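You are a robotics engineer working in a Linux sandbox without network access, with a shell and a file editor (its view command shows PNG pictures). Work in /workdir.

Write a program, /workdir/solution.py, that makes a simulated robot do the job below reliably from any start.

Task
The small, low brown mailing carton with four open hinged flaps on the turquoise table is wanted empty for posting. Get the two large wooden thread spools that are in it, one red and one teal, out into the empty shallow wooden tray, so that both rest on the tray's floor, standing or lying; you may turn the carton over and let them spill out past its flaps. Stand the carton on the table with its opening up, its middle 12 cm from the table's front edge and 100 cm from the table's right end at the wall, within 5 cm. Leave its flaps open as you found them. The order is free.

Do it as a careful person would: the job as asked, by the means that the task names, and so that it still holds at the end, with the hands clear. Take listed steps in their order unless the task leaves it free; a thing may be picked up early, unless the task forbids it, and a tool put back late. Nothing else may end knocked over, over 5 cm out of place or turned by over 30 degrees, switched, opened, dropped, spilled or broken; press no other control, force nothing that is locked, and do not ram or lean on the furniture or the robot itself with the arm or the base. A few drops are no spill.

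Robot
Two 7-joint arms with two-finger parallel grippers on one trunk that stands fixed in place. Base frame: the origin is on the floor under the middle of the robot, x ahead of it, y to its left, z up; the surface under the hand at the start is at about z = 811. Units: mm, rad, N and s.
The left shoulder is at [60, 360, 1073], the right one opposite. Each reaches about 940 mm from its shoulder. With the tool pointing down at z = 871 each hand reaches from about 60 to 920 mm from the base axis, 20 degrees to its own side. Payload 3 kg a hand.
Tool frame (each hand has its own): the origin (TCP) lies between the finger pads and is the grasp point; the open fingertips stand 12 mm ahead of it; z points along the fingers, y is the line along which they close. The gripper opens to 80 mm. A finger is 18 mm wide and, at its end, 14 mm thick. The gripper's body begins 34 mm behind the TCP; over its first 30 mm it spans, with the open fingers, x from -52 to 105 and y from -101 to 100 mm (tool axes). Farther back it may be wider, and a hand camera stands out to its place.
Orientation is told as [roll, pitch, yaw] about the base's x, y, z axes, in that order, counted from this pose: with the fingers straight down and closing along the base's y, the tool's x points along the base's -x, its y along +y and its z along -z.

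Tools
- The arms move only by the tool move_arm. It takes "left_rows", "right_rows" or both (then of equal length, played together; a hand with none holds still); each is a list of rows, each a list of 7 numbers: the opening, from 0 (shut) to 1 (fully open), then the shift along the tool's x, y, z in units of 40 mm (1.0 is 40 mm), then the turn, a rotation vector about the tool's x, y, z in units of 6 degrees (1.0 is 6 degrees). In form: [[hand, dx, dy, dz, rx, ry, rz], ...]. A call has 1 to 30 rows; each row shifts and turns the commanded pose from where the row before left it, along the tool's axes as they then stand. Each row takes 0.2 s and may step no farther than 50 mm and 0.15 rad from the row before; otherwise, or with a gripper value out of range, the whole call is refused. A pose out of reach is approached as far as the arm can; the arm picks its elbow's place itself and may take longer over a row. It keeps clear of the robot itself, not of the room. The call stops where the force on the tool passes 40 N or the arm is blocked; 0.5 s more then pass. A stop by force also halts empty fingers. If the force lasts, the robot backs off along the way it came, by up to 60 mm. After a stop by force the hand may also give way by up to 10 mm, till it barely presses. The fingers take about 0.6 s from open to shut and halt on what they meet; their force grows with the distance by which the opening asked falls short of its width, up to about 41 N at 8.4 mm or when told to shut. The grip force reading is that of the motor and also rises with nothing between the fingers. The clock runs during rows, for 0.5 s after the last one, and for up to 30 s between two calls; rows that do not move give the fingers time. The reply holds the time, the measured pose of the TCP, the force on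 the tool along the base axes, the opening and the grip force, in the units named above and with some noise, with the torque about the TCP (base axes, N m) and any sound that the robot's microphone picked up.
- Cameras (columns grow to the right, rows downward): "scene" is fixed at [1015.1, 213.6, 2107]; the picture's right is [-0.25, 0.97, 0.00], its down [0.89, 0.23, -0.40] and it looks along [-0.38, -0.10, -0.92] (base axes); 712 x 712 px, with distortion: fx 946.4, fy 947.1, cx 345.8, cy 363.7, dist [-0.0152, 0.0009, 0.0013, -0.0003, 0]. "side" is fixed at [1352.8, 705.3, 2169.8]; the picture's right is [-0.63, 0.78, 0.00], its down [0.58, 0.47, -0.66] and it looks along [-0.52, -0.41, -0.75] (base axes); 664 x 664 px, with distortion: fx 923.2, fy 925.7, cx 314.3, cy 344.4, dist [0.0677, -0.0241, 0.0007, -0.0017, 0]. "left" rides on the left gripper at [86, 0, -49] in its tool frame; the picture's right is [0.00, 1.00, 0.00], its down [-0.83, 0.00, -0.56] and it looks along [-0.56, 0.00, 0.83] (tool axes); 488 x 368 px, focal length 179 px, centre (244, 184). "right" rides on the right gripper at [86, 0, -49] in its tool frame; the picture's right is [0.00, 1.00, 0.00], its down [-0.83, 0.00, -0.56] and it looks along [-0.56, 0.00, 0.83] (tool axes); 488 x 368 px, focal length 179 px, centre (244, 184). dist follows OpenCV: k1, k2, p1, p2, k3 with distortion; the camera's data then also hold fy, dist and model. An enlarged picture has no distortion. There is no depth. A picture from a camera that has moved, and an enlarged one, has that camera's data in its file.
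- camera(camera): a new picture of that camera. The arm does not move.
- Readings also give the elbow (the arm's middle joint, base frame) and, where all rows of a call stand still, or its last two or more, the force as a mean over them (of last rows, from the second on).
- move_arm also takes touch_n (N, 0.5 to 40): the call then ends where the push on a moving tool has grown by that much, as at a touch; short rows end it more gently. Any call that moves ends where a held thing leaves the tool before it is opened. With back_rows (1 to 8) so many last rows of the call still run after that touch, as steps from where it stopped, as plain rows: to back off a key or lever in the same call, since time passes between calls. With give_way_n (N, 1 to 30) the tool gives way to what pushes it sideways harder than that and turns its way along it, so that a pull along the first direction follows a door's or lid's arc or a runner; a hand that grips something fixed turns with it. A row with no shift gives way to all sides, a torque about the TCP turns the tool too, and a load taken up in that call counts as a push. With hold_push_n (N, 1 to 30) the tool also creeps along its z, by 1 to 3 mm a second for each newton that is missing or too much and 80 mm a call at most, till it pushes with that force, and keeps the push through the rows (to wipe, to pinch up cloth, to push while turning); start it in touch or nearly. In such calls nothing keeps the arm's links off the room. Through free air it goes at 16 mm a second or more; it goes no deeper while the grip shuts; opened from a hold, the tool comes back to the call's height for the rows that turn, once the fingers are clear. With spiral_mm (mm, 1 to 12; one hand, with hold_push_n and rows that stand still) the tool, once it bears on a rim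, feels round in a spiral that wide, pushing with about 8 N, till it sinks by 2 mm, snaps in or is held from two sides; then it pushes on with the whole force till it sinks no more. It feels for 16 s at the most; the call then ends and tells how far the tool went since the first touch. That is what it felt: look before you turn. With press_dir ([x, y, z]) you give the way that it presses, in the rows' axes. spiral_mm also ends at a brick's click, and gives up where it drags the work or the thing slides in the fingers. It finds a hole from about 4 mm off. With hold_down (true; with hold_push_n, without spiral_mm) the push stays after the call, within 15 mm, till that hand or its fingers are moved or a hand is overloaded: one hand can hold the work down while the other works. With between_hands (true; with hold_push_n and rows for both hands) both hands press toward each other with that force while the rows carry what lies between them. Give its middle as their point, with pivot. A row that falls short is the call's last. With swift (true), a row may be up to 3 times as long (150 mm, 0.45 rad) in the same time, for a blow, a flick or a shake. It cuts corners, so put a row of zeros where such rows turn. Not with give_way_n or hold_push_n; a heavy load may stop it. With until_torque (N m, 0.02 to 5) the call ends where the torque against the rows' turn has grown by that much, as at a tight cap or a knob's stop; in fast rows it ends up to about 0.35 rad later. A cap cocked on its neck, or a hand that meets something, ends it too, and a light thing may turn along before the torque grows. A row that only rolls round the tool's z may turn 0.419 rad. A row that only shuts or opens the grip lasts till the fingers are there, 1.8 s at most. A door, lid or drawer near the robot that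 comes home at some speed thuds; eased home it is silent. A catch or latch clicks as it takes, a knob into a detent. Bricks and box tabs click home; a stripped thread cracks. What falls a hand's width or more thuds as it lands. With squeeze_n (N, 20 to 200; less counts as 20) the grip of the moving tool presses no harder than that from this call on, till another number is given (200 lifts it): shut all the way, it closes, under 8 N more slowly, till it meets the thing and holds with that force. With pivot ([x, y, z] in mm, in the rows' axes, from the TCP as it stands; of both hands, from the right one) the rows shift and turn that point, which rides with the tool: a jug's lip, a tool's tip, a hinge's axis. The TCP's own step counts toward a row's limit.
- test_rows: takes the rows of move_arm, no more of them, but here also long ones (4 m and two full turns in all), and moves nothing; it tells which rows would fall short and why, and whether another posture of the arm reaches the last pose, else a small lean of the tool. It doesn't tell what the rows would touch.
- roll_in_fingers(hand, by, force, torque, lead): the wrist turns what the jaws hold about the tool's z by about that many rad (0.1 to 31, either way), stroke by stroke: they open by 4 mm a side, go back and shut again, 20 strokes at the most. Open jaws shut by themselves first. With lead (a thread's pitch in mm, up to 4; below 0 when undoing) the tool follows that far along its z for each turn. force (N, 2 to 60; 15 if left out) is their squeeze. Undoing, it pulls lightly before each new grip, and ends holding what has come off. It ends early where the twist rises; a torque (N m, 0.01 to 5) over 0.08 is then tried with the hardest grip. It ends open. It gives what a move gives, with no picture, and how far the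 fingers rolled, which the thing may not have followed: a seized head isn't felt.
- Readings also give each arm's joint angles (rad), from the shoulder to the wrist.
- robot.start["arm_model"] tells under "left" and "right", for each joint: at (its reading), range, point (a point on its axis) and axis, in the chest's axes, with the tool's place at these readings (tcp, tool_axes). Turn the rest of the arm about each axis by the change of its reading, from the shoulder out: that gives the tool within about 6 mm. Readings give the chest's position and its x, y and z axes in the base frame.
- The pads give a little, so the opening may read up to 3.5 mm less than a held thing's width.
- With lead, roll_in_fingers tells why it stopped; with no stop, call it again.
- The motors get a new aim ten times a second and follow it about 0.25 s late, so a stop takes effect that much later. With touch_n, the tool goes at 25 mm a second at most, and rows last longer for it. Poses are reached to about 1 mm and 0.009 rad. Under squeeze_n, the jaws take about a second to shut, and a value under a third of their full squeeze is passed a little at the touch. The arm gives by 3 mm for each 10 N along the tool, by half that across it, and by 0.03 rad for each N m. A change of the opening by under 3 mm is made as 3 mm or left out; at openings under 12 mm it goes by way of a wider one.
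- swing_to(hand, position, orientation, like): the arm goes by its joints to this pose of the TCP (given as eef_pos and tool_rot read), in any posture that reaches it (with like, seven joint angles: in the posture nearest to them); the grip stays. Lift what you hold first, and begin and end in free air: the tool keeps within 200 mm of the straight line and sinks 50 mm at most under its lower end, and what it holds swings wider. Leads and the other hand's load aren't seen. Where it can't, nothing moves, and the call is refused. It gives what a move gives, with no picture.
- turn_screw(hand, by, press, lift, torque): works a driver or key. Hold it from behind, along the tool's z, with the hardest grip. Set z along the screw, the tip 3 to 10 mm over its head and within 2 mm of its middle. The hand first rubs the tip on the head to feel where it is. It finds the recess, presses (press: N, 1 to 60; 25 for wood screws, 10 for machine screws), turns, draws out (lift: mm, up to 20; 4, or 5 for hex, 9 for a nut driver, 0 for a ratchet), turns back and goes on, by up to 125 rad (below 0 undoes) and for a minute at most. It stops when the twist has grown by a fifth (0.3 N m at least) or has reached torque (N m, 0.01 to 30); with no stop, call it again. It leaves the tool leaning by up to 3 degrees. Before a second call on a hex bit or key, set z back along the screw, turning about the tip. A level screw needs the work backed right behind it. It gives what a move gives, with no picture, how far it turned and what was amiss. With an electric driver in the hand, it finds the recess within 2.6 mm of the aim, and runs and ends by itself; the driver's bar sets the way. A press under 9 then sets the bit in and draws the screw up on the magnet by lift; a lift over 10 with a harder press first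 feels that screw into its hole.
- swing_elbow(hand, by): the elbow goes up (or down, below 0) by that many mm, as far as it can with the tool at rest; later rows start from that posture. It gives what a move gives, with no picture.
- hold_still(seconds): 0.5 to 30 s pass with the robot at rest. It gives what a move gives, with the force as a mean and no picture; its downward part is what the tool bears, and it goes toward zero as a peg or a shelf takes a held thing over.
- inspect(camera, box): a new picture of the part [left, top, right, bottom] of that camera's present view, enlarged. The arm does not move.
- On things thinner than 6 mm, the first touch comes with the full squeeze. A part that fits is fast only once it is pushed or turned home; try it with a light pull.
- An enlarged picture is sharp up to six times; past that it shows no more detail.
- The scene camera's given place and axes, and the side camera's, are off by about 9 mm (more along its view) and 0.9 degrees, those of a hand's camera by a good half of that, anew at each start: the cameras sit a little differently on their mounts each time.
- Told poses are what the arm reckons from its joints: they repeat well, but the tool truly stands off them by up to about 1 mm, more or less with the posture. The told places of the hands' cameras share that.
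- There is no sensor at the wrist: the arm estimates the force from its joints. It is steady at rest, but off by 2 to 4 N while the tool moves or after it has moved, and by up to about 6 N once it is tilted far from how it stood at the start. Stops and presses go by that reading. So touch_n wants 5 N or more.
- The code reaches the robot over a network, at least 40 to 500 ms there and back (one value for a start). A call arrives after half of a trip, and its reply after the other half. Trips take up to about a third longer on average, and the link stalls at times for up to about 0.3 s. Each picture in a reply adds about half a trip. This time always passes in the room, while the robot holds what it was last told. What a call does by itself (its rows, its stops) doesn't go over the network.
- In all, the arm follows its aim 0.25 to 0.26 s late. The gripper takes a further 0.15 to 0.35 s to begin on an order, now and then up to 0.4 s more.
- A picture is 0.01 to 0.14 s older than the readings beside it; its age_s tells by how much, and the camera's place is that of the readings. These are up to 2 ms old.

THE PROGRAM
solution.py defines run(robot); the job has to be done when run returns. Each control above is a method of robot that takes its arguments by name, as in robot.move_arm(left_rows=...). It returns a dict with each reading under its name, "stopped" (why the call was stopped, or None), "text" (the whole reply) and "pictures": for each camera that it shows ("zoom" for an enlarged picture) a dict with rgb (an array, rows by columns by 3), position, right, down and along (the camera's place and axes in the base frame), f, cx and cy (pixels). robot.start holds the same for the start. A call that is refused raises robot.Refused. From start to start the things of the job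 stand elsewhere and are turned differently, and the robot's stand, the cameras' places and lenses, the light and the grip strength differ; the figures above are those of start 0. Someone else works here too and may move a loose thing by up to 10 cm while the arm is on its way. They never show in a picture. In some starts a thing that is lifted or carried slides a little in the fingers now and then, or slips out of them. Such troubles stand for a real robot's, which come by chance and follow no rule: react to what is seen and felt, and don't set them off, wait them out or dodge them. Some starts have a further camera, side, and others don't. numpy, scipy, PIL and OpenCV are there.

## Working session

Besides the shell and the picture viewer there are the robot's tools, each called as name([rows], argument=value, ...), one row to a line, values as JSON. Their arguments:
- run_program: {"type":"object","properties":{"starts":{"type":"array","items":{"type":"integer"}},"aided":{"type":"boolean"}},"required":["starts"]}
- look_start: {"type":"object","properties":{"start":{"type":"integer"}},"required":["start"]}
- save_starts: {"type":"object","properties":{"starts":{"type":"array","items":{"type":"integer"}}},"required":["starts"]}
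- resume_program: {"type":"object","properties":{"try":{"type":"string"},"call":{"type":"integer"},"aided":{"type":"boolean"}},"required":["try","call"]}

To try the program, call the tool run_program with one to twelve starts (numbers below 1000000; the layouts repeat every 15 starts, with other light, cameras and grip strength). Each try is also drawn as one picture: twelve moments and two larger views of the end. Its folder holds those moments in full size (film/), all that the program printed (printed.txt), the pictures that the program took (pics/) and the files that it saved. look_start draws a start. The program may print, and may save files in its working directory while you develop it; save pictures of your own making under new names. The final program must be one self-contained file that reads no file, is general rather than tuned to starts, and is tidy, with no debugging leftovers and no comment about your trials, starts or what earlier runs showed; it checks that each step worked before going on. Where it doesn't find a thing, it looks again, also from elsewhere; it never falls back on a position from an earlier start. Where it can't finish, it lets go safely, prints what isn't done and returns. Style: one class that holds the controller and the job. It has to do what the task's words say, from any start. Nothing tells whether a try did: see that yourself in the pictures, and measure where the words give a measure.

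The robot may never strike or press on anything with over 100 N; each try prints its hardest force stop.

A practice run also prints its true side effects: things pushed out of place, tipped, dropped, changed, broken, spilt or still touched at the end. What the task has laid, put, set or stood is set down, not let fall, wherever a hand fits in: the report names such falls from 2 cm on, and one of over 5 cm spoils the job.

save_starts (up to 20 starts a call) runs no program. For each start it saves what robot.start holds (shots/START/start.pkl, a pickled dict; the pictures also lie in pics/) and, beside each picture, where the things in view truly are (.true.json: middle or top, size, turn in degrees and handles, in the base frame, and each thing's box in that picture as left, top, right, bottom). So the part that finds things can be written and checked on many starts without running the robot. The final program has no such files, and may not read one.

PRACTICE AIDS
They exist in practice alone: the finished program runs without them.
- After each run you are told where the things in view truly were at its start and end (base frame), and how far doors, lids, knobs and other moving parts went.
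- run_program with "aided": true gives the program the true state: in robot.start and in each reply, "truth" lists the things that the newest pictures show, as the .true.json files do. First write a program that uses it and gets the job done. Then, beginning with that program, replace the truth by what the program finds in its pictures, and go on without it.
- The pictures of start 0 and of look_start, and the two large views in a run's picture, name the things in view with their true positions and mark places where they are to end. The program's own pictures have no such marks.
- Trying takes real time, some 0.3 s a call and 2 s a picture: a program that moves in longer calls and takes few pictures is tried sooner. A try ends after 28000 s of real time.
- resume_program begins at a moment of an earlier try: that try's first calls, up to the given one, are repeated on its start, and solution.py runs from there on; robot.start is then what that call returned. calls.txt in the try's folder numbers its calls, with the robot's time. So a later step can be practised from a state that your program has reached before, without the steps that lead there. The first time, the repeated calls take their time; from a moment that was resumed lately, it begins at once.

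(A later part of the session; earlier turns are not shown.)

```bash
cd /workdir && cat src/a_geo.py src/b_plan.py
```

```text
"""Empty the mailing carton's two spools into the tray and stand the carton at its place.

The right arm does the work, guided by its hand camera. Lengths are in mm. Angles are in
degrees, poses on the table are [x, y, heading], and a solid is (centre, axes, half sizes).
"""
from itertools import product
from types import SimpleNamespace

import cv2
import numpy as np
from scipy import ndimage
from scipy.spatial.transform import Rotation

UP = np.array([0.0, 0.0, 1.0])
TABLE_Z, TABLE_BAND = 811.0, 10.0
FROM_EDGE, FROM_END = 120.0, 1000.0     # where the carton's middle is wanted
BARE_DEPTH = 268.0                      # the strip of table in front of the sewing things
CLUTTER_HEIGHT, WALL_ROOM = 300.0, 170.0
CLEAR_Z = TABLE_Z + 198.0               # safely above the flaps

SPOOL_RADIUS, SPOOL_HALF = 19.0, 28.0
CARTON_HALF, CARTON_HEIGHT, CARD = (85.0, 120.0), 96.0, 4.0     # its x points at the low flap
HINGE_HEIGHT, FLAP_LENGTH = (98.0, 93.0), 83.0
USUAL_FLAPS = (165.0, 110.0, 110.0, 110.0)
TRAY_HALF, TRAY_HEIGHT, TRAY_WALL, TRAY_FLOOR = (110.0, 140.0), 50.0, 7.0, 5.0


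def unit(v):
    return v / np.maximum(np.linalg.norm(v, axis=-1, keepdims=True), 1e-9)


def dot(a, b):
    return (a * b).sum(-1)


def wrap(angle, low=-180.0):
    return (angle - low) % 360.0 + low


def heading(angle):
    a = np.radians(angle)
    return np.stack([np.cos(a), np.sin(a), 0.0 * a], -1)


def spin(angle):
    """Rotation about the vertical."""
    x = heading(angle)
    return np.stack([x, np.cross(UP, x), np.broadcast_to(UP, x.shape)], -1)


def tool_axes(yaw, side_lean=0.0, pitch=0.0):
    """Fingers down, turned by yaw and then leant about the tool's x and y."""
    lean = np.stack(np.broadcast_arrays(side_lean, pitch), -1)
    return spin(yaw) @ np.diag([-1.0, 1, -1]) @ Rotation.from_euler('XY', lean, degrees=True).as_matrix()


def tool_angles(axes):
    """The inverse of tool_axes."""
    return Rotation.from_matrix(np.diag([-1.0, 1, -1]) @ axes).as_euler('ZXY', degrees=True) * [-1, 1, 1]


def foot(pose):
    return np.array([pose[0], pose[1], TABLE_Z])


def in_frame(pose, point):
    return (point - foot(pose)) @ spin(pose[2])


def open_box(pose, half, height, wall, floor):
    """A floor and four walls."""
    solids = [(foot(pose) + UP * floor / 2, spin(pose[2]), np.array([half[0] - wall, half[1] - wall, floor / 2]))]
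    for k in range(4):
        axes = spin(pose[2] + 90 * k)
        solids.append((foot(pose) + axes @ [half[k % 2] - wall / 2, 0, height / 2], axes,
                       np.array([wall / 2, half[1 - k % 2], height / 2])))
    return solids


def table_solids(table):
    """The table's pose is that of its front right corner. A wooden band runs round its inlay."""
    half = np.array([350.0, 1200.0, 15.0])
    centre = foot(table) + spin(table[2]) @ (half * [1, 1, -1])
    return [(centre, spin(table[2]), half - [inset, inset, 0]) for inset in (0.0, TABLE_BAND)]


def clutter_solid(table):
    """The sewing things behind the bare strip of the table."""
    half = np.array([300.0, 1500.0, CLUTTER_HEIGHT])
    return foot(table) + spin(table[2]) @ [BARE_DEPTH + half[0], 1000, 0], spin(table[2]), half


def wall_solid(table):
    """The wall at the table's right end, with the things that stand along it."""
    return foot(table) + spin(table[2]) @ [0, WALL_ROOM - 300, 0], spin(table[2]), np.array([900.0, 300.0, 900.0])


def tray_solids(tray):
    return open_box(tray, TRAY_HALF, TRAY_HEIGHT, TRAY_WALL, TRAY_FLOOR)


def flap_solid(carton, k):
    """The axes run from the hinge to the tip, along the hinge, and through the card."""
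    out, along, _ = spin(carton[2] + 90 * k).T
    angle = np.radians(carton[3 + k])
    rise = UP * np.sin(angle) - out * np.cos(angle)
    hinge = foot(carton) + out * CARTON_HALF[k % 2] + UP * HINGE_HEIGHT[k % 2]
    return (hinge + rise * FLAP_LENGTH / 2, np.column_stack([rise, along, np.cross(rise, along)]),
            np.array([FLAP_LENGTH / 2, CARTON_HALF[1 - k % 2] - 2, CARD / 2]))


def carton_solids(carton):
    """carton is its pose followed by the four flaps' angles."""
    return open_box(carton, CARTON_HALF, CARTON_HEIGHT, CARD, CARD) + [flap_solid(carton, k) for k in range(4)]


def funnel_solids(carton):
    """The carton for a hand that enters it: walls and flaps are filled out from behind."""
    floor, *plates = carton_solids(carton)
    behind = [[25.0, 0, 0]] * 4 + [[0, 0, -25.0]] * 4
    return [floor] + [(centre + axes @ b, axes, half + np.abs(b)) for (centre, axes, half), b in zip(plates, behind)]


def solid_distance(points, solids):
    flat = np.ascontiguousarray(points.reshape(-1, 3).T, np.float32)
    nearest = np.full(flat.shape[1], 1e9, np.float32)
    for centre, axes, half in solids:
        over = np.abs(np.float32(axes.T) @ flat - np.float32(centre @ axes)[:, None]) - np.float32(half)[:, None]
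        depth = np.minimum(over.max(0), 0)
        np.maximum(over, 0, out=over)
        np.minimum(nearest, np.sqrt((over * over).sum(0)) + depth, out=nearest)
    return nearest.reshape(points.shape[:-1])


def spool_distance(points, spool):
    offset = points - spool.centre
    along = offset @ spool.axis
    side = np.sqrt(np.maximum(np.einsum('...i,...i', offset, offset) - along ** 2, 0)) - SPOOL_RADIUS
    end = np.abs(along) - SPOOL_HALF
    return np.hypot(np.maximum(side, 0), np.maximum(end, 0)) + np.minimum(np.maximum(side, end), 0)


def edge_points(solids, step):
    """Points along the longer edges of each solid, and the edges' directions."""
    points, directions = [], []
    for centre, axes, half in solids:
        for k in range(3):
            count = int(2 * half[k] / step)
            line = np.outer((np.arange(count) + 0.5) * 2 / max(count, 1) - 1, half[k] * axes[:, k])
            corners = np.array([(-1, -1), (-1, 1), (1, -1), (1, 1)]) @ (half * axes).T[[k - 1, k - 2]]
            points.append((centre + corners[:, None] + line).reshape(-1, 3))
            directions.append(np.tile(axes[:, k], (4 * count, 1)))
    return np.vstack(points), np.vstack(directions)


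def loft(sections, step):
    """Points on the edges of a stack of polygons."""
    rings = np.array(sections, float)
    starts = np.vstack([*rings, *rings[:-1]])
    ends = np.vstack([*np.roll(rings, 1, 1), *rings[1:]])
    points = [np.linspace(a, b, int(np.linalg.norm(b - a) / step) + 2) for a, b in zip(starts, ends)]
    return np.unique(np.round(np.vstack(points), 1), axis=0)


def hand_outline():
    """Points on the shut hand (tool axes), and which way each goes as it opens."""
    def block(x0, x1, y0, y1, z):
        return [(x0, y0, z), (x1, y0, z), (x1, y1, z), (x0, y1, z)]

    def lozenge(middle, end, y, z):
        side = [(end, -y, z), (middle, -30, z), (middle, 30, z), (end, y, z)]
        return side + [(-a, -b, c) for a, b, c in side]

    finger = loft([block(-9, 9, 0, 14, 12), block(-9, 9, 0, 15, -6), block(-10.5, 10.5, 5, 26, -27)], 8)
    body = np.vstack([
        loft([lozenge(17, 17, 92, -34), lozenge(20, 19, 101, -44)], 9),
        loft([lozenge(20, 19, 101, -52), lozenge(26, 20, 101, -75), lozenge(32, 20, 101, -100)], 12),
        loft([lozenge(44, 22, 95, -110), lozenge(44, 22, 95, -135)], 18),
        loft([block(-52, -20, -17, 17, -44), block(-52, -20, -17, 17, -82)], 10),
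        loft([[(98, y, -45), (112, y, -65), (92, y, -79), (77, y, -58)] for y in (-13, 13)], 8),
        np.linspace((85, 0, -63), (30, 0, -87), 8),
        loft([46 * heading(np.arange(0, 360, 30)) + z * UP for z in (-107, -230)], 20)])
    sides = np.repeat([1, -1, 0], [len(finger), len(finger), len(body)])
    return np.vstack([finger, finger * [1, -1, 1], body]), sides


HAND_POINTS, HAND_SIDES = hand_outline()


def hand_solids(position, axes, opening):
    """The parts of the hand that stand in its camera's view."""
    parts = [((0, side * (opening / 2 + 8), 2), (11, 10, 12)) for side in (-1, 1)]
    parts += [((0, side * (opening / 2 + 16), -22), (13, 14, 14)) for side in (-1, 1)] + [((0, 0, -50), (22, 103, 18))]
    return [(position + axes @ centre, axes, np.array(half, float)) for centre, half in parts]
SHOULDER = np.array([60.0, -360.0, 1073.0])
UPPER_ARM, FOREARM = 326.6, 392.8       # between the joints' axes
UPPER_SKEW, FOREARM_SKEW = 14.6, 12.1   # of those lines against the links' own axes
WRIST_BACK, WRIST_OFFSET = 207.0, 88.0
WRIST_REACH = (330.0, 708.0)
WRIST_RANGE = ([-110.0, 22.0, -195.0], [110.0, 150.0, 105.0])
ARM_RADII = np.array([62.0, 62.0, 62.0, 45.0])
TIP = 12.0                              # the fingertips, ahead of the TCP
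FLAP_OPENING = 44.0
HOVER = 9.0                             # a raking fingertip begins to feel this far above the spool


def signed_angle(a, b, axis):
    return np.degrees(np.arctan2(dot(np.cross(a, b), axis), dot(a, b)))


def corner(a, b, opposite):
    """A triangle's angle between its sides a and b."""
    return np.degrees(np.arccos(np.clip((a * a + b * b - opposite * opposite) / (2 * a * b), -1, 1)))


def arm_posture(position, axes):
    """The arm at each tool pose, with its elbow on top and so away from the door at its side.

    Gives its joint angles, the centres of balls that enclose the wrist and the forearm's end,
    how far it would have to stretch, and how far it is past any of its limits.
    """
    ahead = axes[..., 2]
    flange, forearm = position - WRIST_BACK * ahead, position - SHOULDER
    for _ in range(6):
        left = unit(np.cross(forearm, ahead))
        wrist = flange + WRIST_OFFSET * np.cross(left, ahead)
        x, y, z = np.moveaxis(wrist - SHOULDER, -1, 0)
        reach, bearing, fall = np.hypot(np.hypot(x, y), z), np.degrees(np.arctan2(y, x)), np.degrees(np.arctan2(np.hypot(x, y), z))
        forearm_fall = fall + corner(FOREARM, reach, UPPER_ARM) + FOREARM_SKEW
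        forearm = heading(bearing) * heading(forearm_fall)[..., 1:2] + UP * heading(forearm_fall)[..., :1]
    upper_fall = fall - corner(UPPER_ARM, reach, FOREARM) - UPPER_SKEW
    joints = np.stack([bearing, upper_fall, 0 * reach, forearm_fall - upper_fall,
                       signed_angle(heading(bearing + 90), left, forearm), signed_angle(forearm, ahead, left),
                       wrap(signed_angle(wrist - flange, axes[..., 0], ahead), -225.0)], -1)
    stretch = reach - np.clip(reach, *WRIST_REACH)
    return SimpleNamespace(
        joints=joints, stretch=stretch, strain=np.abs(stretch) + np.abs(joints[..., 4:] - np.clip(joints[..., 4:], *WRIST_RANGE)).sum(-1),
        balls=np.stack([wrist - 10 * left, wrist + 28 * left, wrist + 65 * left, wrist + 80 * left - 90 * forearm], -2))


def strain(axes, *positions):
    return sum(arm_posture(position, axes).strain for position in positions)


def within_reach(position, axes, most_lean=0):
    """The pose, leant outward and then drawn in as far as the arm's length demands."""
    outward, lean = unit((position - SHOULDER) * [1, 1, 0]), 0
    while arm_posture(position, axes).stretch > 0:
        if lean < most_lean:
            axes, lean = Rotation.from_rotvec(2 * np.cross(outward, UP), degrees=True).as_matrix() @ axes, lean + 2
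        else:
            position = position - 4 * outward
    return position, axes


def distance(points, solids, spools):
    return np.min([solid_distance(points, solids)] + [spool_distance(points, s) for s in spools], axis=0)


def hand_gaps(position, axes, opening, way, solids, spools, passes=1):
    """Distances from things of n hands with their wrists, as they stand and as they travel along their ways."""
    points = position[:, None] + HAND_POINTS @ axes.transpose(0, 2, 1)
    points += (HAND_SIDES * opening[:, None] / 2)[..., None] * axes[:, None, :, 1]
    points = np.concatenate([points, arm_posture(position, axes).balls], 1).astype(np.float32)
    radius = np.r_[np.zeros(len(HAND_POINTS)), ARM_RADII]
    share = np.arange(points.shape[1]) * 0.618 % 1
    shares = [0 * share] + [((share + k) / passes) ** 2 for k in range(passes)]
    return np.hstack([distance(points + np.float32(s[:, None] * way[:, None]), solids, spools) - radius for s in shares])


def optimise(build, room, ranges, enough, rng):
    """Search for a plan by damped least squares from many random beginnings.

    build(parameters) gives n plans, each with flaws (to be kept small) and a fault (to be
    nil); room(plans, passes) gives their gaps, which are to be at least enough.
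    Returns the faultless plans, best first, each with its least gap.
    """
    low, high = np.array(ranges, float).T

    def plans_at(phases):
        return build(low + (high - low) * (1 + np.sin(phases)) / 2)

    def residuals(phases):
        flat, parts = phases.reshape(-1, len(low)), []
        for i in range(0, len(flat), 50):
            plans = plans_at(flat[i:i + 50])
            parts.append(np.column_stack([np.maximum(enough - room(plans, 1), 0) ** 2 / 4, plans.flaws, 20 * plans.fault]))
        return np.vstack(parts).reshape(*phases.shape[:-1], -1)

    crowd = np.arcsin(rng.uniform(-0.98, 0.98, (12000, len(low))))
    crowd = crowd[np.argsort(plans_at(crowd).fault, kind='stable')[:1000]]
    errors, identity = residuals(crowd), np.eye(len(low))
    for generation in range(18):
        keep = np.argsort(dot(errors, errors))[:max(int(60 * 0.8 ** generation), 6)]
        crowd, errors = crowd[keep], errors[keep]
        slopes = (residuals(crowd[:, None] + 0.004 * identity) - errors[:, None]) / 0.004
        normal, push = slopes @ slopes.transpose(0, 2, 1), slopes @ errors[..., None]
        scale = dot(errors, errors)[:, None, None] * identity + 1e-6 * identity
        steps = np.stack([-gain * np.linalg.solve(normal + damping * scale, push)[..., 0]
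                          for gain, damping in ((1.7, 0.5), (1.5, 3), (1.3, 20), (1, 200))], 1)
        trials = np.concatenate([crowd[:, None], crowd[:, None] + steps], 1)
        results = np.concatenate([errors[:, None], residuals(trials[:, 1:])], 1)
        best = np.arange(len(crowd)), dot(results, results).argmin(1)
        crowd, errors = trials[best], results[best]
    plans = plans_at(crowd)
    plans.gap, plans.cost = room(plans, 12).min(1), dot(errors, errors)
    plans.cost += np.maximum(enough - plans.gap, 0) ** 4 / 8
    return [SimpleNamespace(**{name: value[i] for name, value in vars(plans).items()})
            for i in np.argsort(plans.cost) if plans.fault[i] < 1]


def way_out(axes, share, rise):
    """Away from the work: straight up (share 0), back along the fingers (1), or in between."""
    way = UP * (1 - share[:, None]) - axes[..., 2] * share[:, None]
    return way * rise / way[:, 2:]


def overhead(position, axes, height):
    """The position, raised till the open hand is above that height."""
    lowest = position[2] + ((HAND_POINTS + np.outer(HAND_SIDES, [0, 40, 0])) @ axes[2]).min()
    return position + max(height - lowest, 0) * UP


def half_height(spool):
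    return SPOOL_HALF * abs(spool.axis[2]) + SPOOL_RADIUS * np.hypot(*spool.axis[:2])


def plan_grasp(spool, others, solids, rng):
    """Pinch a spool across its side or, where it lies, by its two ends."""
    upward = unit(UP - spool.axis * spool.axis[2])

    def build(p):
        yaw, side_lean, pitch, slide, pad, offset, opening, share = p.T
        axes = tool_axes(yaw, side_lean, pitch)
        closing, ahead = axes[..., 1], axes[..., 2]
        skew = np.degrees(np.arcsin(np.minimum(np.abs(closing @ spool.axis), 1)))
        by_ends = skew > 50
        skew = np.where(by_ends, 90 - skew, skew)
        slope = np.tan(np.radians(skew))
        play = np.maximum(np.where(by_ends, 11 - SPOOL_HALF * slope, SPOOL_HALF - 3 - SPOOL_RADIUS * slope), 0)
        line = spool.centre + (slide * play)[:, None] * np.where(by_ends[:, None], upward, spool.axis)
        position = line + offset[:, None] * closing - pad[:, None] * ahead
        way = way_out(axes, share, CLEAR_Z - spool.centre[2] + half_height(spool))
        off_middle = np.linalg.norm(np.cross(spool.centre - position, closing), axis=1)
        return SimpleNamespace(
            position=position, axes=axes, opening=opening, way=way,
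            flaws=np.column_stack([off_middle / 10, (pad + 3) / 5, skew / 10, offset / 8, side_lean / 25, pitch / 20,
                                   (opening - 80) / 30]),
            fault=np.maximum(skew - np.where(by_ends, 18, 33), 0) + strain(axes, position, position + way))

    def room(plans, passes):
        return hand_gaps(plans.position, plans.axes, plans.opening, plans.way, solids, [spool, *others], passes)

    ranges = [(-90, 250), (-40, 40), (-35, 45), (-1, 1), (-6, 6), (-16, 16), (50, 80), (0, 1)]
    return optimise(build, room, ranges, 8.0, rng)


def plan_rake(spool, shift, others, solids, rng):
    """Set one fingertip on top of a spool, so as to draw it part of the way through shift.

    A lying spool slides along its axis but rolls across it, out from under the finger, and a
    standing one tips: so the stroke is limited.
    """
    ahead = unit(shift)
    if abs(spool.axis[2]) > 0.7:
        along, across, spans = ahead, np.cross(UP, ahead), [(-15, 10), (-10, 10)]
        stroke = 50 * ahead
    else:
        along, across = (v * (1 if v @ ahead > 0 else -1) for v in (spool.axis, unit(np.cross(UP, spool.axis))))
        spans = [(-18, 22), (-8, 6)]
        stroke = (shift @ along * along + 2 * shift @ across * across) * [1, 1, 0]
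        stroke *= min(1, 40 / max(stroke @ across, 1), 70 / np.linalg.norm(stroke))
    top = spool.centre + UP * (SPOOL_HALF if abs(spool.axis[2]) > 0.7 else SPOOL_RADIUS) / max(abs(spool.axis[2]), np.hypot(*spool.axis[:2]))

    def build(p):
        yaw, side_lean, pitch, finger, lengthwise, crosswise, length, opening, share = p.T
        axes = tool_axes(yaw, side_lean, pitch)
        edge = np.sign(finger) * (opening / 2 + 7) - 7 * np.tanh(axes[:, 2, 1] * 12)
        tip = np.column_stack([-9 * np.tanh(axes[:, 2, 0] * 12), edge, np.full(len(p), TIP)])
        position = top + np.outer(lengthwise, along) + np.outer(crosswise, across) - np.einsum('nij,nj->ni', axes, tip)
        position += HOVER * UP
        way = way_out(axes, share, CLEAR_Z - top[2] + 2 * half_height(spool))
        return SimpleNamespace(
            position=position, axes=axes, opening=opening, way=way, stroke=np.outer(length, stroke),
            flaws=np.column_stack([side_lean / 30, pitch / 12, (lengthwise + 8) / 8, (crosswise + 3) / 4, 6 * (1 - length)]),
            fault=strain(axes, position, position + way, position + np.outer(length, stroke)))

    def room(plans, passes):
        hand = plans.axes, plans.opening
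        return np.hstack([hand_gaps(plans.position, *hand, plans.way, solids, [spool, *others], passes),
                          hand_gaps(plans.position - HOVER * UP, *hand, plans.stroke, solids, others, passes)])

    return optimise(build, room, [(-90, 250), (-50, 50), (-35, 45), (-1, 1), *spans, (0.4, 1), (0, 80), (0, 1)], 6.0, rng)


def plan_setting(spool, grasp, tray, others, solids, rng):
    """Where and how to set a grasped spool down. The hand leans as it did, as far as there is room."""
    held_centre, held_axis = (spool.centre - grasp.position) @ grasp.axes, spool.axis @ grasp.axes
    held_centre[1] = 0
    angles = tool_angles(grasp.axes)

    def build(p):
        x, y, yaw, side_change, pitch_change = p.T
        axes = tool_axes(yaw, angles[1] + side_change, angles[2] + pitch_change)
        upright = np.minimum(np.abs(axes[:, 2] @ held_axis), 1)
        height = SPOOL_HALF * upright + SPOOL_RADIUS * np.sqrt(1 - upright ** 2)
        centre = foot(tray) + np.column_stack([x, y, TRAY_FLOOR + height]) @ spin(tray[2]).T
        position = centre - axes @ held_centre
        way = way_out(axes, np.ones(len(p)), CLEAR_Z - TABLE_Z)
        tilt = np.degrees(np.minimum(np.arcsin(upright), np.arccos(upright)))
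        near = [np.maximum(85 - np.linalg.norm(centre - s.centre, axis=1), 0) / 4 for s in others]
        return SimpleNamespace(
            position=position, axes=axes, opening=np.full(len(p), 80.0), way=way, centre=centre,
            flaws=np.column_stack([x / 40, y / 60, wrap(yaw - angles[0]) / 60, side_change / 12, pitch_change / 12, tilt / 5, *near]),
            fault=strain(axes, position, position + way))

    def room(plans, passes):
        column = plans.centre[:, None] + np.linspace(0, 1, 12)[:, None] * plans.way[:, None]
        return np.hstack([hand_gaps(plans.position, plans.axes, plans.opening, plans.way, solids, others, max(passes, 3)),
                          hand_gaps(plans.position, plans.axes, plans.opening, 0 * plans.way, tray_solids(tray)[:1], [], 0) + 8,
                          distance(column, solids, others) - SPOOL_HALF])

    x, y = np.array(TRAY_HALF) - TRAY_WALL - 45
    return optimise(build, room, [(-x, x), (-y, y), (-90, 250), (-25, 25), (-25, 25)], 14.0, rng)


def plan_slide(carton, goal, table, solids, spools):
    """The carton's states on its way over the table to the goal, with a detour where it needs room."""
    goal = np.array([*goal[:2], carton[2] + wrap(goal[2] - carton[2]), *carton[3:]])
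    outline = in_frame(carton, edge_points(carton_solids(carton), 12)[0])
    options = []
    for offset in [(x, y, 0) for x in range(0, -61, -15) for y in (0, 25, 50, 90)]:
        detour = np.r_[spin(table[2]) @ offset, np.zeros(4)]
        corners = [carton, carton + detour, goal + detour, goal]
        legs = [np.linspace(a, b, int(np.ceil(np.linalg.norm((b - a)[:3] * [1, 1, 3]) / 14)) + 1)[1:]
                for a, b in zip(corners, corners[1:])]
        path = np.vstack([carton, *legs])
        gaps = np.array([distance(foot(p) + outline @ spin(p[2]).T, solids, spools).min() for p in path])
        depths = np.array([in_frame(table, foot(p))[0] for p in path])
        if gaps.min() >= min(8, gaps[0] - 1, gaps[-1] - 1) and depths.min() >= min(55, depths[0]):
            options.append(path)
    return min(options, key=len, default=None)


def plan_flap_holds(path, flaps, skews, solids, spools):
    """Ways of taking a flap between the fingers and going with it through the carton's states, best first."""
    plans = []
    for k in flaps:
        centres, frames, _ = map(np.array, zip(*[flap_solid(carton, k) for carton in path]))
        for flip, shift, skew, pitch in product((-1, 1), (-55, 0, 55), skews, (-45, -25, 0, 25, 45)):
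            lean = Rotation.from_euler('XY', [skew, pitch], degrees=True).as_matrix()
            axes = frames @ np.array([[0, 0, -1], [flip, 0, 0], [0, -flip, 0]]) @ lean
            positions = centres + frames @ [FLAP_LENGTH / 2 - 12, shift, 0]
            ways = 75 * frames[..., 0]
            tops = np.array([overhead(p, a, CLEAR_Z) for p, a in zip(positions + ways, axes)])
            if strain(axes, positions, tops).any():
                continue
            opening = np.full(len(path), FLAP_OPENING)
            own = min(hand_gaps(positions[[i]], axes[[i]], opening[[i]], ways[[i]], carton_solids(path[i]), [], 4).min() for i in (0, -1))
            other = hand_gaps(positions[::2], axes[::2], opening[::2], ways[::2], solids, spools).min()
            plans.append(SimpleNamespace(
                position=positions[0], axes=axes[0], opening=FLAP_OPENING, way=ways[0], gap=min(own, other + 6),
                poses=list(zip(positions, axes)),
                cost=abs(shift) / 55 + abs(pitch) / 25 + abs(skew) / 10 + max(20 - other, 0) / 8))
    return sorted(plans, key=lambda plan: plan.cost)
```

```bash
cd /workdir && cat src/c_see.py src/c_spool.py
```

```text
def blur(image, sigma):
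    return cv2.GaussianBlur(image, (0, 0), sigma)


def make_view(shot, hand):
    """A picture with its camera, and its edges as vectors at twice the angle of their normals."""
    rgb = shot['rgb'].astype(np.float32)
    logs = np.log(blur(rgb, 0.5) + 12)
    squared = ((cv2.Sobel(logs, -1, 1, 0) + 1j * cv2.Sobel(logs, -1, 0, 1)) ** 2).sum(2) / 64
    squared /= blur(np.abs(squared), 2.5) + 0.0006
    return SimpleNamespace(
        rgb=rgb, edges=np.dstack([squared.real, squared.imag]), hand=hand,
        told=(np.array(shot['position']), np.column_stack([shot['right'], shot['down'], shot['along']])),
        f=float(shot['f']), middle=np.float32([shot['cx'], shot['cy']]) - 0.5)


def mounted(view, mount):
    """The view as seen from where the camera truly sits: mount is its shift and turn."""
    position, axes = view.told
    turn = Rotation.from_rotvec(mount[3:], degrees=True).as_matrix()
    return SimpleNamespace(**{**vars(view), 'position': position + axes @ mount[:3], 'axes': axes @ turn})


def project(view, points):
    local = (points - view.position.astype(points.dtype)) @ view.axes.astype(points.dtype)
    return view.f * local[..., :2] / np.maximum(local[..., 2:], 1) + view.middle


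def sample(image, pixels):
    """The picture's values at the pixels, and zero outside it."""
    flat = np.zeros((-(-pixels.size // 2048) * 1024, 2), np.float32)
    flat[:pixels.size // 2] = pixels.reshape(-1, 2)
    values = cv2.remap(image, flat.reshape(-1, 1024, 2), None, cv2.INTER_LINEAR)
    return values.reshape(len(flat), -1)[:pixels.size // 2].reshape(pixels.shape[:-1] + image.shape[2:])


def first_hit(origin, rays, solids, inset=0.0):
    """How many times its length each ray goes before it meets a solid."""
    flat = np.ascontiguousarray(rays.reshape(-1, 3).T, np.float32)
    nearest = np.full(flat.shape[1], np.inf, np.float32)
    for centre, axes, half in solids:
        rate = 1 / (np.float32(axes.T) @ flat + np.float32(1e-9))
        middle, spread = np.float32((centre - origin) @ axes)[:, None] * rate, np.float32(half - inset)[:, None] * np.abs(rate)
        enter, leave = (middle - spread).max(0), (middle + spread).min(0)
        nearest = np.where((enter < leave) & (leave > 0), np.minimum(nearest, enter), nearest)
    return nearest.reshape(rays.shape[:-1])


def in_sight(view, points, solids):
    inside = (np.abs(project(view, points) - view.middle) < view.middle - 3).all(-1)
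    return inside & (first_hit(view.position, points - view.position, [*solids, *view.hand], 0.6) > 1)


def edge_normals(view, points, directions):
    """Where points on edges fall in the picture, and the edges' normals there."""
    pixels = project(view, points)
    return pixels, unit(project(view, points + directions) - pixels)[..., ::-1] * np.float32([1, -1])


def edge_strength(edges, pixels, normals):
    value, x, y = sample(edges, pixels), normals[..., 0], normals[..., 1]
    return value[..., 0] * (x * x - y * y) + value[..., 1] * 2 * x * y


def edge_support(views, solids, others, sigma=1.5):
    """How strongly the pictures show the solids' edges, on the mean over those in sight."""
    points, directions = edge_points(solids, 8)
    found = np.concatenate([
        edge_strength(blur(view.edges, sigma), *edge_normals(view, points, directions))[in_sight(view, points, [*solids, *others])]
        for view in views])
    return found.sum() / (len(found) + 20)


def match_outline(views, solids, places, headings, sigma=2.5):
    """For each place: the pose there at which the solids' outline matches the edges best, and how well."""
    points, directions = edge_points(solids, 18 * sigma)
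    above = np.array([0, 0, TABLE_Z + 400])
    shown = first_hit(above, points - above, solids, 0.6) > 1
    totals, counts = np.zeros((2, len(headings), len(places)))
    for view in views:
        edges = blur(view.edges, sigma)
        for total, count, turn in zip(totals, counts, spin(headings)):
            moved = np.float32(points[shown] @ turn.T) + np.float32(places * [1, 1, 0])[:, None]
            strength = edge_strength(edges, *edge_normals(view, moved, np.float32(directions[shown] @ turn.T)))
            total += np.clip(strength, -0.1, 1 / sigma).sum(1)
            count += (strength != 0).sum(1)
    scores = totals / (counts + 20)
    return np.column_stack([places[:, :2], headings[scores.argmax(0)]]), scores.max(0)


def match_nearby(views, pose, solids, step):
    """The best of the poses within 14 steps, for solids that are given at the origin."""
    steps = step * np.arange(-14, 15)
    poses, scores = match_outline(views, solids, grid(pose, steps, steps), pose[2] + steps[6:-6] / 2, max(step / 3.2, 0.8))
    return poses[scores.argmax()]


def find_tray_and_carton(views, table):
    places = grid(table, np.arange(50, 230, 10), np.arange(130, 1150, 10))
    trays, tray_scores = match_outline(views, tray_solids(np.zeros(3)), places, np.arange(-90.0, 90.0, 5.0))
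    cartons, carton_scores = match_outline(views, carton_solids([0, 0, 0, *USUAL_FLAPS]), places, np.arange(0.0, 360.0, 5.0))
    apart = np.linalg.norm(places[:, None] - places, axis=-1) > min(TRAY_HALF) + min(CARTON_HALF)
    i, k = np.unravel_index(((tray_scores[:, None] + carton_scores) * apart).argmax(), apart.shape)
    return trays[i], np.array([*cartons[k], *USUAL_FLAPS])


def grid(pose, xs, ys):
    """Points on the table, laid out in the pose's frame."""
    return foot(pose) + np.stack(np.meshgrid(xs, ys, [0], indexing='ij'), -1).reshape(-1, 3) @ spin(pose[2]).T


MOUNT, TABLE, TRAY, CARTON, CARTON_POSE = slice(0, 6), slice(6, 9), slice(9, 12), slice(12, 19), slice(12, 15)
MOUNT_ERROR = np.array([5, 5, 5, 0.5, 0.5, 0.5])


def scene_solids(scene):
    return table_solids(scene[TABLE]) + tray_solids(scene[TRAY]) + carton_solids(scene[CARTON])


def fit_scene(views, scene, free, widths):
    """Draw the modelled edges onto the pictures' edges, looking less and less far for them.

    scene holds the camera's mount and the table's, the tray's and the carton's states.
    """
    free = np.concatenate([np.arange(len(scene))[part] for part in free])
    nudges = 0.05 * np.eye(len(scene))[free]
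    stiffness = np.r_[30 / MOUNT_ERROR ** 2, np.zeros(len(scene) - 6)][free]
    for width in widths:
        solids = scene_solids(scene)
        points, directions = edge_points(solids, 12)
        nudged = [edge_points(scene_solids(scene + nudge), 12)[0] if nudge[6:].any() else points for nudge in nudges]
        normal, push = np.diag(stiffness + 0.05), -stiffness * scene[free]
        offsets = np.linspace(-2.5, 2.5, 31) * width
        for told in views:
            view = mounted(told, scene[MOUNT])
            seen = in_sight(view, points, [*solids, clutter_solid(scene[TABLE])]) & (points[:, 2] > TABLE_Z - 1)
            pixels, normals = edge_normals(view, points[seen], directions[seen])
            across = pixels[:, None] + offsets[:, None] * normals[:, None]
            pull = np.maximum(edge_strength(view.edges, across, normals[:, None]), 0) ** 1.5 * np.exp(-(offsets / width) ** 2 / 2)
            total = pull.sum(1) + 1e-6
            trust = total * width / (total * width + 8)
            slopes = np.array([dot(project(mounted(told, (scene + nudge)[MOUNT]), moved[seen]) - pixels, normals)
                               for nudge, moved in zip(nudges, nudged)]) / 0.05
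            normal += slopes * trust @ slopes.T
            push += slopes * trust @ (pull @ offsets / total)
        scene = scene + 1.3 * np.linalg.solve(normal, push) @ nudges / 0.05
    return scene


def flap_score(view, flap, others):
    """A flap shows edges round its free sides and none on its face."""
    centre, axes, half = flap
    points, directions = edge_points([flap], 10)
    seen = in_sight(view, points, [flap, *others]) & ((points - centre) @ axes[:, 0] > 5 - half[0])
    rim = (edge_strength(view.edges, *edge_normals(view, points, directions)) - 0.25) @ seen
    face = centre + np.array(list(product(np.linspace(-0.8, 0.8, 12), np.linspace(-0.9, 0.9, 20), [0]))) * half @ axes.T
    marks = np.linalg.norm(sample(view.edges, project(view, face)), axis=1) @ in_sight(view, face, others)
    return rim - 0.7 * marks * abs(unit(view.position - centre) @ axes[:, 2])


def scan_flaps(views, scene, least_angle):
    """Try each flap at every angle. It keeps its present one unless another is clearly better."""
    carton = scene[CARTON].copy()
    views = [SimpleNamespace(**{**vars(view), 'edges': blur(view.edges, 2.0)}) for view in views]
    for k in range(4):
        others = [solid for i, solid in enumerate(carton_solids(carton)) if i != 5 + k] + tray_solids(scene[TRAY])
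        angles = np.r_[carton[3 + k], np.arange(least_angle, 175.0, 3.0)]
        scores = [sum(flap_score(view, flap_solid(carton, k), others) for view in views) for carton[3 + k] in angles]
        scores[0] += 15
        carton[3 + k] = angles[np.argmax(scores)]
    return carton


def find_table(views):
    """The front right corner of the largest turquoise patch at the table's height."""
    xs, ys = np.arange(250.0, 1000.0, 4.0), np.arange(-1100.0, 500.0, 4.0)
    points = grid(np.zeros(3), xs, ys)
    turquoise = np.zeros(len(points), bool)
    for view in views:
        red, green, blue = sample(view.rgb, project(view, points)).T
        turquoise |= (green > 1.2 * red + 5) & (np.abs(blue - green) < 0.2 * green) & in_sight(view, points, [])
    patches = ndimage.binary_opening(turquoise.reshape(len(xs), len(ys)), iterations=2)
    labels, count = ndimage.label(patches)
    if not count:
        return None
    rows, columns = np.nonzero(labels == 1 + np.bincount(labels[patches] - 1).argmax())
    return np.array([np.percentile(xs[rows], 0.5) - TABLE_BAND, np.percentile(ys[columns], 0.3) - TABLE_BAND, 0.0])
RED, TEAL, WOOD, DEPTH = range(4)


def ramp(value, low, high):
    return np.clip((value - low) / (high - low), 0, 1)


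def with_odds(told, scene):
    """Add to a view, for each pixel, what speaks for red thread, teal thread or a spool's wood
    in front of what the scene would show there, and how deep the scene lies."""
    view = mounted(told, scene[MOUNT])
    rows, columns = view.rgb.shape[:2]
    pixels = np.dstack(np.meshgrid(np.arange(columns), np.arange(rows)))
    rays = np.dstack([(pixels - view.middle) / view.f, np.ones((rows, columns))]) @ view.axes.T
    depths = np.array([first_hit(view.position, rays, solids) for solids in (
        tray_solids(scene[TRAY]) + carton_solids(scene[CARTON]), table_solids(scene[TABLE])[1:],
        [clutter_solid(scene[TABLE]), *view.hand])])
    depth = np.minimum(depths.min(0), 2000)
    tan, table = (ndimage.binary_erosion(depths[k] == depth, iterations=3) for k in range(2))
    logs = np.log(blur(view.rgb, 0.7) + 6)
    warmth = logs[..., :2] - logs[..., 1:]
    if tan.sum() > 2000:
        warmth += np.float32([0.26, 0.34]) - np.median(warmth[tan], axis=0)
    red_green, green_blue = warmth[..., 0], warmth[..., 1]
    red = ramp(red_green - green_blue, 0.15, 0.45) * ramp(red_green, 0.2, 0.4)
    teal = ramp(red_green, 0.05, -0.15) * ramp(logs[..., 0] - np.log(blur(view.rgb[..., 0], 10) + 6), 0.35, 0.15)
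    wood = ramp(red_green + green_blue, 0.2, 0.35) * (1 - red)
    view.odds = np.float32(np.dstack([red * (0.3 + (tan | table)) - 0.3, teal * (0.3 + tan) - 0.3,
                                      wood * table - np.maximum(red, teal) / 2, depth]))
    return view


def spool_model():
    """The half of a spool that faces a camera lying toward +y and +z.

    Patches have a place, a normal as long as their area, and whether they are thread. Edges
    have a place, a direction as long as they are, and whether they lie behind the near end.
    """
    def ring(angles, radius, z):
        return radius * heading(angles) + z * UP

    half, full = np.arange(15.0, 180.0, 25.0), np.arange(0.0, 360.0, 20.0)
    patches = [(ring(half, 17.8, z), 49 * heading(half), True) for z in np.linspace(-19, 19, 7)]
    patches += [(ring(half, 19, z), 50 * heading(half), False) for z in (-25, 25)]
    patches += [(ring(full[::step], radius, 28), 47 * UP, False) for step, radius in ((1, 15), (3, 8))]
    edges = [(ring(full, 19, 28), 6.6 * heading(full + 90), False)]
    edges += [(ring(half, radius, z), 8 * heading(half + 90), True) for z, radius in ((-28, 19), (-22, 18), (22, 19))]
    edges += [(ring(np.array([0.0, 180.0]), 17.8, z), 7 * UP, True) for z in np.linspace(-21, 21, 7)]
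    return [[np.float32(np.concatenate([np.broadcast_to(part[k], part[0].shape) for part in parts])) for k in range(3)]
            for parts in (patches, edges)]


SPOOL_PATCHES, SPOOL_EDGES = spool_model()


def spool_evidence(views, centres, axes, colour, sigma):
    """For each pose of a spool: what speaks for it by colour (in cm2), by edges (in cm),
    and how much edge would be in sight."""
    evidence = np.zeros((3, len(centres)))
    for view in views:
        toward = view.position - centres
        end = axes * np.where(dot(axes, toward) < 0, -1, 1)[:, None]
        side = np.cross(toward, end)
        frames = np.float32(np.stack([unit(side), np.cross(end, unit(side)), end], 1))
        sight = np.einsum('nij,nj->ni', frames, unit(toward))

        def seen(local):
            points = np.float32(centres)[:, None] + local @ frames
            odds = sample(view.odds, project(view, points))
            return points, odds, odds[..., DEPTH] > (points - np.float32(view.position)) @ np.float32(view.axes[:, 2]) - 8

        places, normals, thread = SPOOL_PATCHES
        _, odds, shown = seen(places)
        evidence[0] += (np.where(thread[:, 0], odds[..., colour], odds[..., WOOD]) * np.maximum(sight @ normals.T, 0) * shown).sum(1) / 100
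        places, directions, behind = SPOOL_EDGES
        points, _, shown = seen(places)
        lengths = np.sqrt(np.maximum(dot(directions, directions) - (sight @ directions.T) ** 2, 0)) * shown / 10
        lengths *= 1 - behind[:, 0] * ramp(np.linalg.norm(side, axis=1), 60, SPOOL_RADIUS)[:, None]
        strength = edge_strength(blur(view.edges, sigma), *edge_normals(view, points, unit(directions) @ frames))
        evidence[1] += (np.minimum(strength, 1.5) * lengths).sum(1)
        evidence[2] += lengths.sum(1)
    return evidence


def refine_spool(views, spool, resting, rng):
    """Improve a spool's pose by trying ever nearer ones. A resting one keeps its height and tilt."""
    spread = np.repeat([4.0, 0.15] if resting else [7.0, 0.3], 3)
    if resting:
        spread *= [1, 1, 0, *([spool.axis[2] == 0] * 2), 0]
    pose = np.r_[spool.centre, spool.axis]
    for shrink in 0.75 ** np.arange(9):
        poses = pose + shrink * spread * rng.standard_normal((60 if resting else 150, 6))
        poses[:, 3:] = unit(poses[:, 3:])
        by_colour, by_edges, _ = spool_evidence(views, poses[:, :3], poses[:, 3:], spool.colour, 0.5 + 1.5 * shrink)
        pose = poses[np.argsort(-by_colour - by_edges)[:4]].mean(0)
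    centre, axis = pose[:3], unit(pose[3:])
    by_colour, by_edges, outline = spool_evidence(views, centre[None], axis[None], spool.colour, 0.6)[:, 0]
    return SimpleNamespace(centre=centre, axis=axis, colour=spool.colour, score=by_colour + by_edges,
                           by_colour=by_colour, outline=outline, sharpness=by_edges / (outline + 3))


def resting_places(scene):
    """Points on the floors of the carton and the tray, on the table round them, and on top of them."""
    places = grid(scene[TABLE], np.arange(-60.0, BARE_DEPTH - 10, 6), np.arange(150.0, 1250.0, 6))
    tray, carton = tray_solids(scene[TRAY]), carton_solids(scene[CARTON])
    above = foot(scene[CARTON]) + 20000 * UP
    layers = []
    for solids in ([table_solids(scene[TABLE])[0], tray[0], carton[0]], tray + carton):
        share = first_hit(above, places - above, solids)
        layers.append(above + (places - above)[share < 2] * share[share < 2, None])
    return np.unique(np.round(np.vstack(layers)), axis=0)


def find_spools(views, scene, colours, rng):
    """The spools of these colours, as far as they are seen."""
    places = resting_places(scene)
    places = places[solid_distance(places + SPOOL_RADIUS * UP, tray_solids(scene[TRAY]) + carton_solids(scene[CARTON])) > 12]
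    hints = sum(sample(blur(np.maximum(view.odds, 0), 7), project(view, places + 30 * UP)) for view in views)
    turns = np.vstack([UP, heading(np.arange(0.0, 180.0, 15.0))])
    heights = np.where(turns[:, 2:] > 0, SPOOL_HALF, SPOOL_RADIUS)
    spools = []
    for _ in colours:
        found = []
        for colour in set(colours) - {spool.colour for spool in spools}:
            free = distance(places + 25 * UP, [], spools) > 10
            likely = np.argsort(-(hints[:, colour] + hints[:, WOOD] / 2) * free)[:300]
            centres, axes = (places[likely, None] + heights * UP).reshape(-1, 3), np.tile(turns, (len(likely), 1))
            scores = spool_evidence(views, centres, axes, colour, 2.0)[:2].sum(0)
            for standing in (True, False):
                i = np.where((axes[:, 2] > 0) == standing, scores, -np.inf).argmax()
                found.append(refine_spool(views, SimpleNamespace(centre=centres[i], axis=axes[i], colour=colour), True, rng))
        best = max(found, key=lambda spool: spool.score)
        if best.sharpness < 0.8:
            tilted = [refine_spool(views, refine_spool(views, spool, False, rng), False, rng)
                      for spool in found if spool.colour == best.colour]
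            best = max([best] + [spool for spool in tilted if spool.score > 1.2 * best.score], key=lambda spool: spool.score)
        if best.by_colour > 0.5 and best.sharpness > 0.4:
            spools.append(best)
    return spools
```

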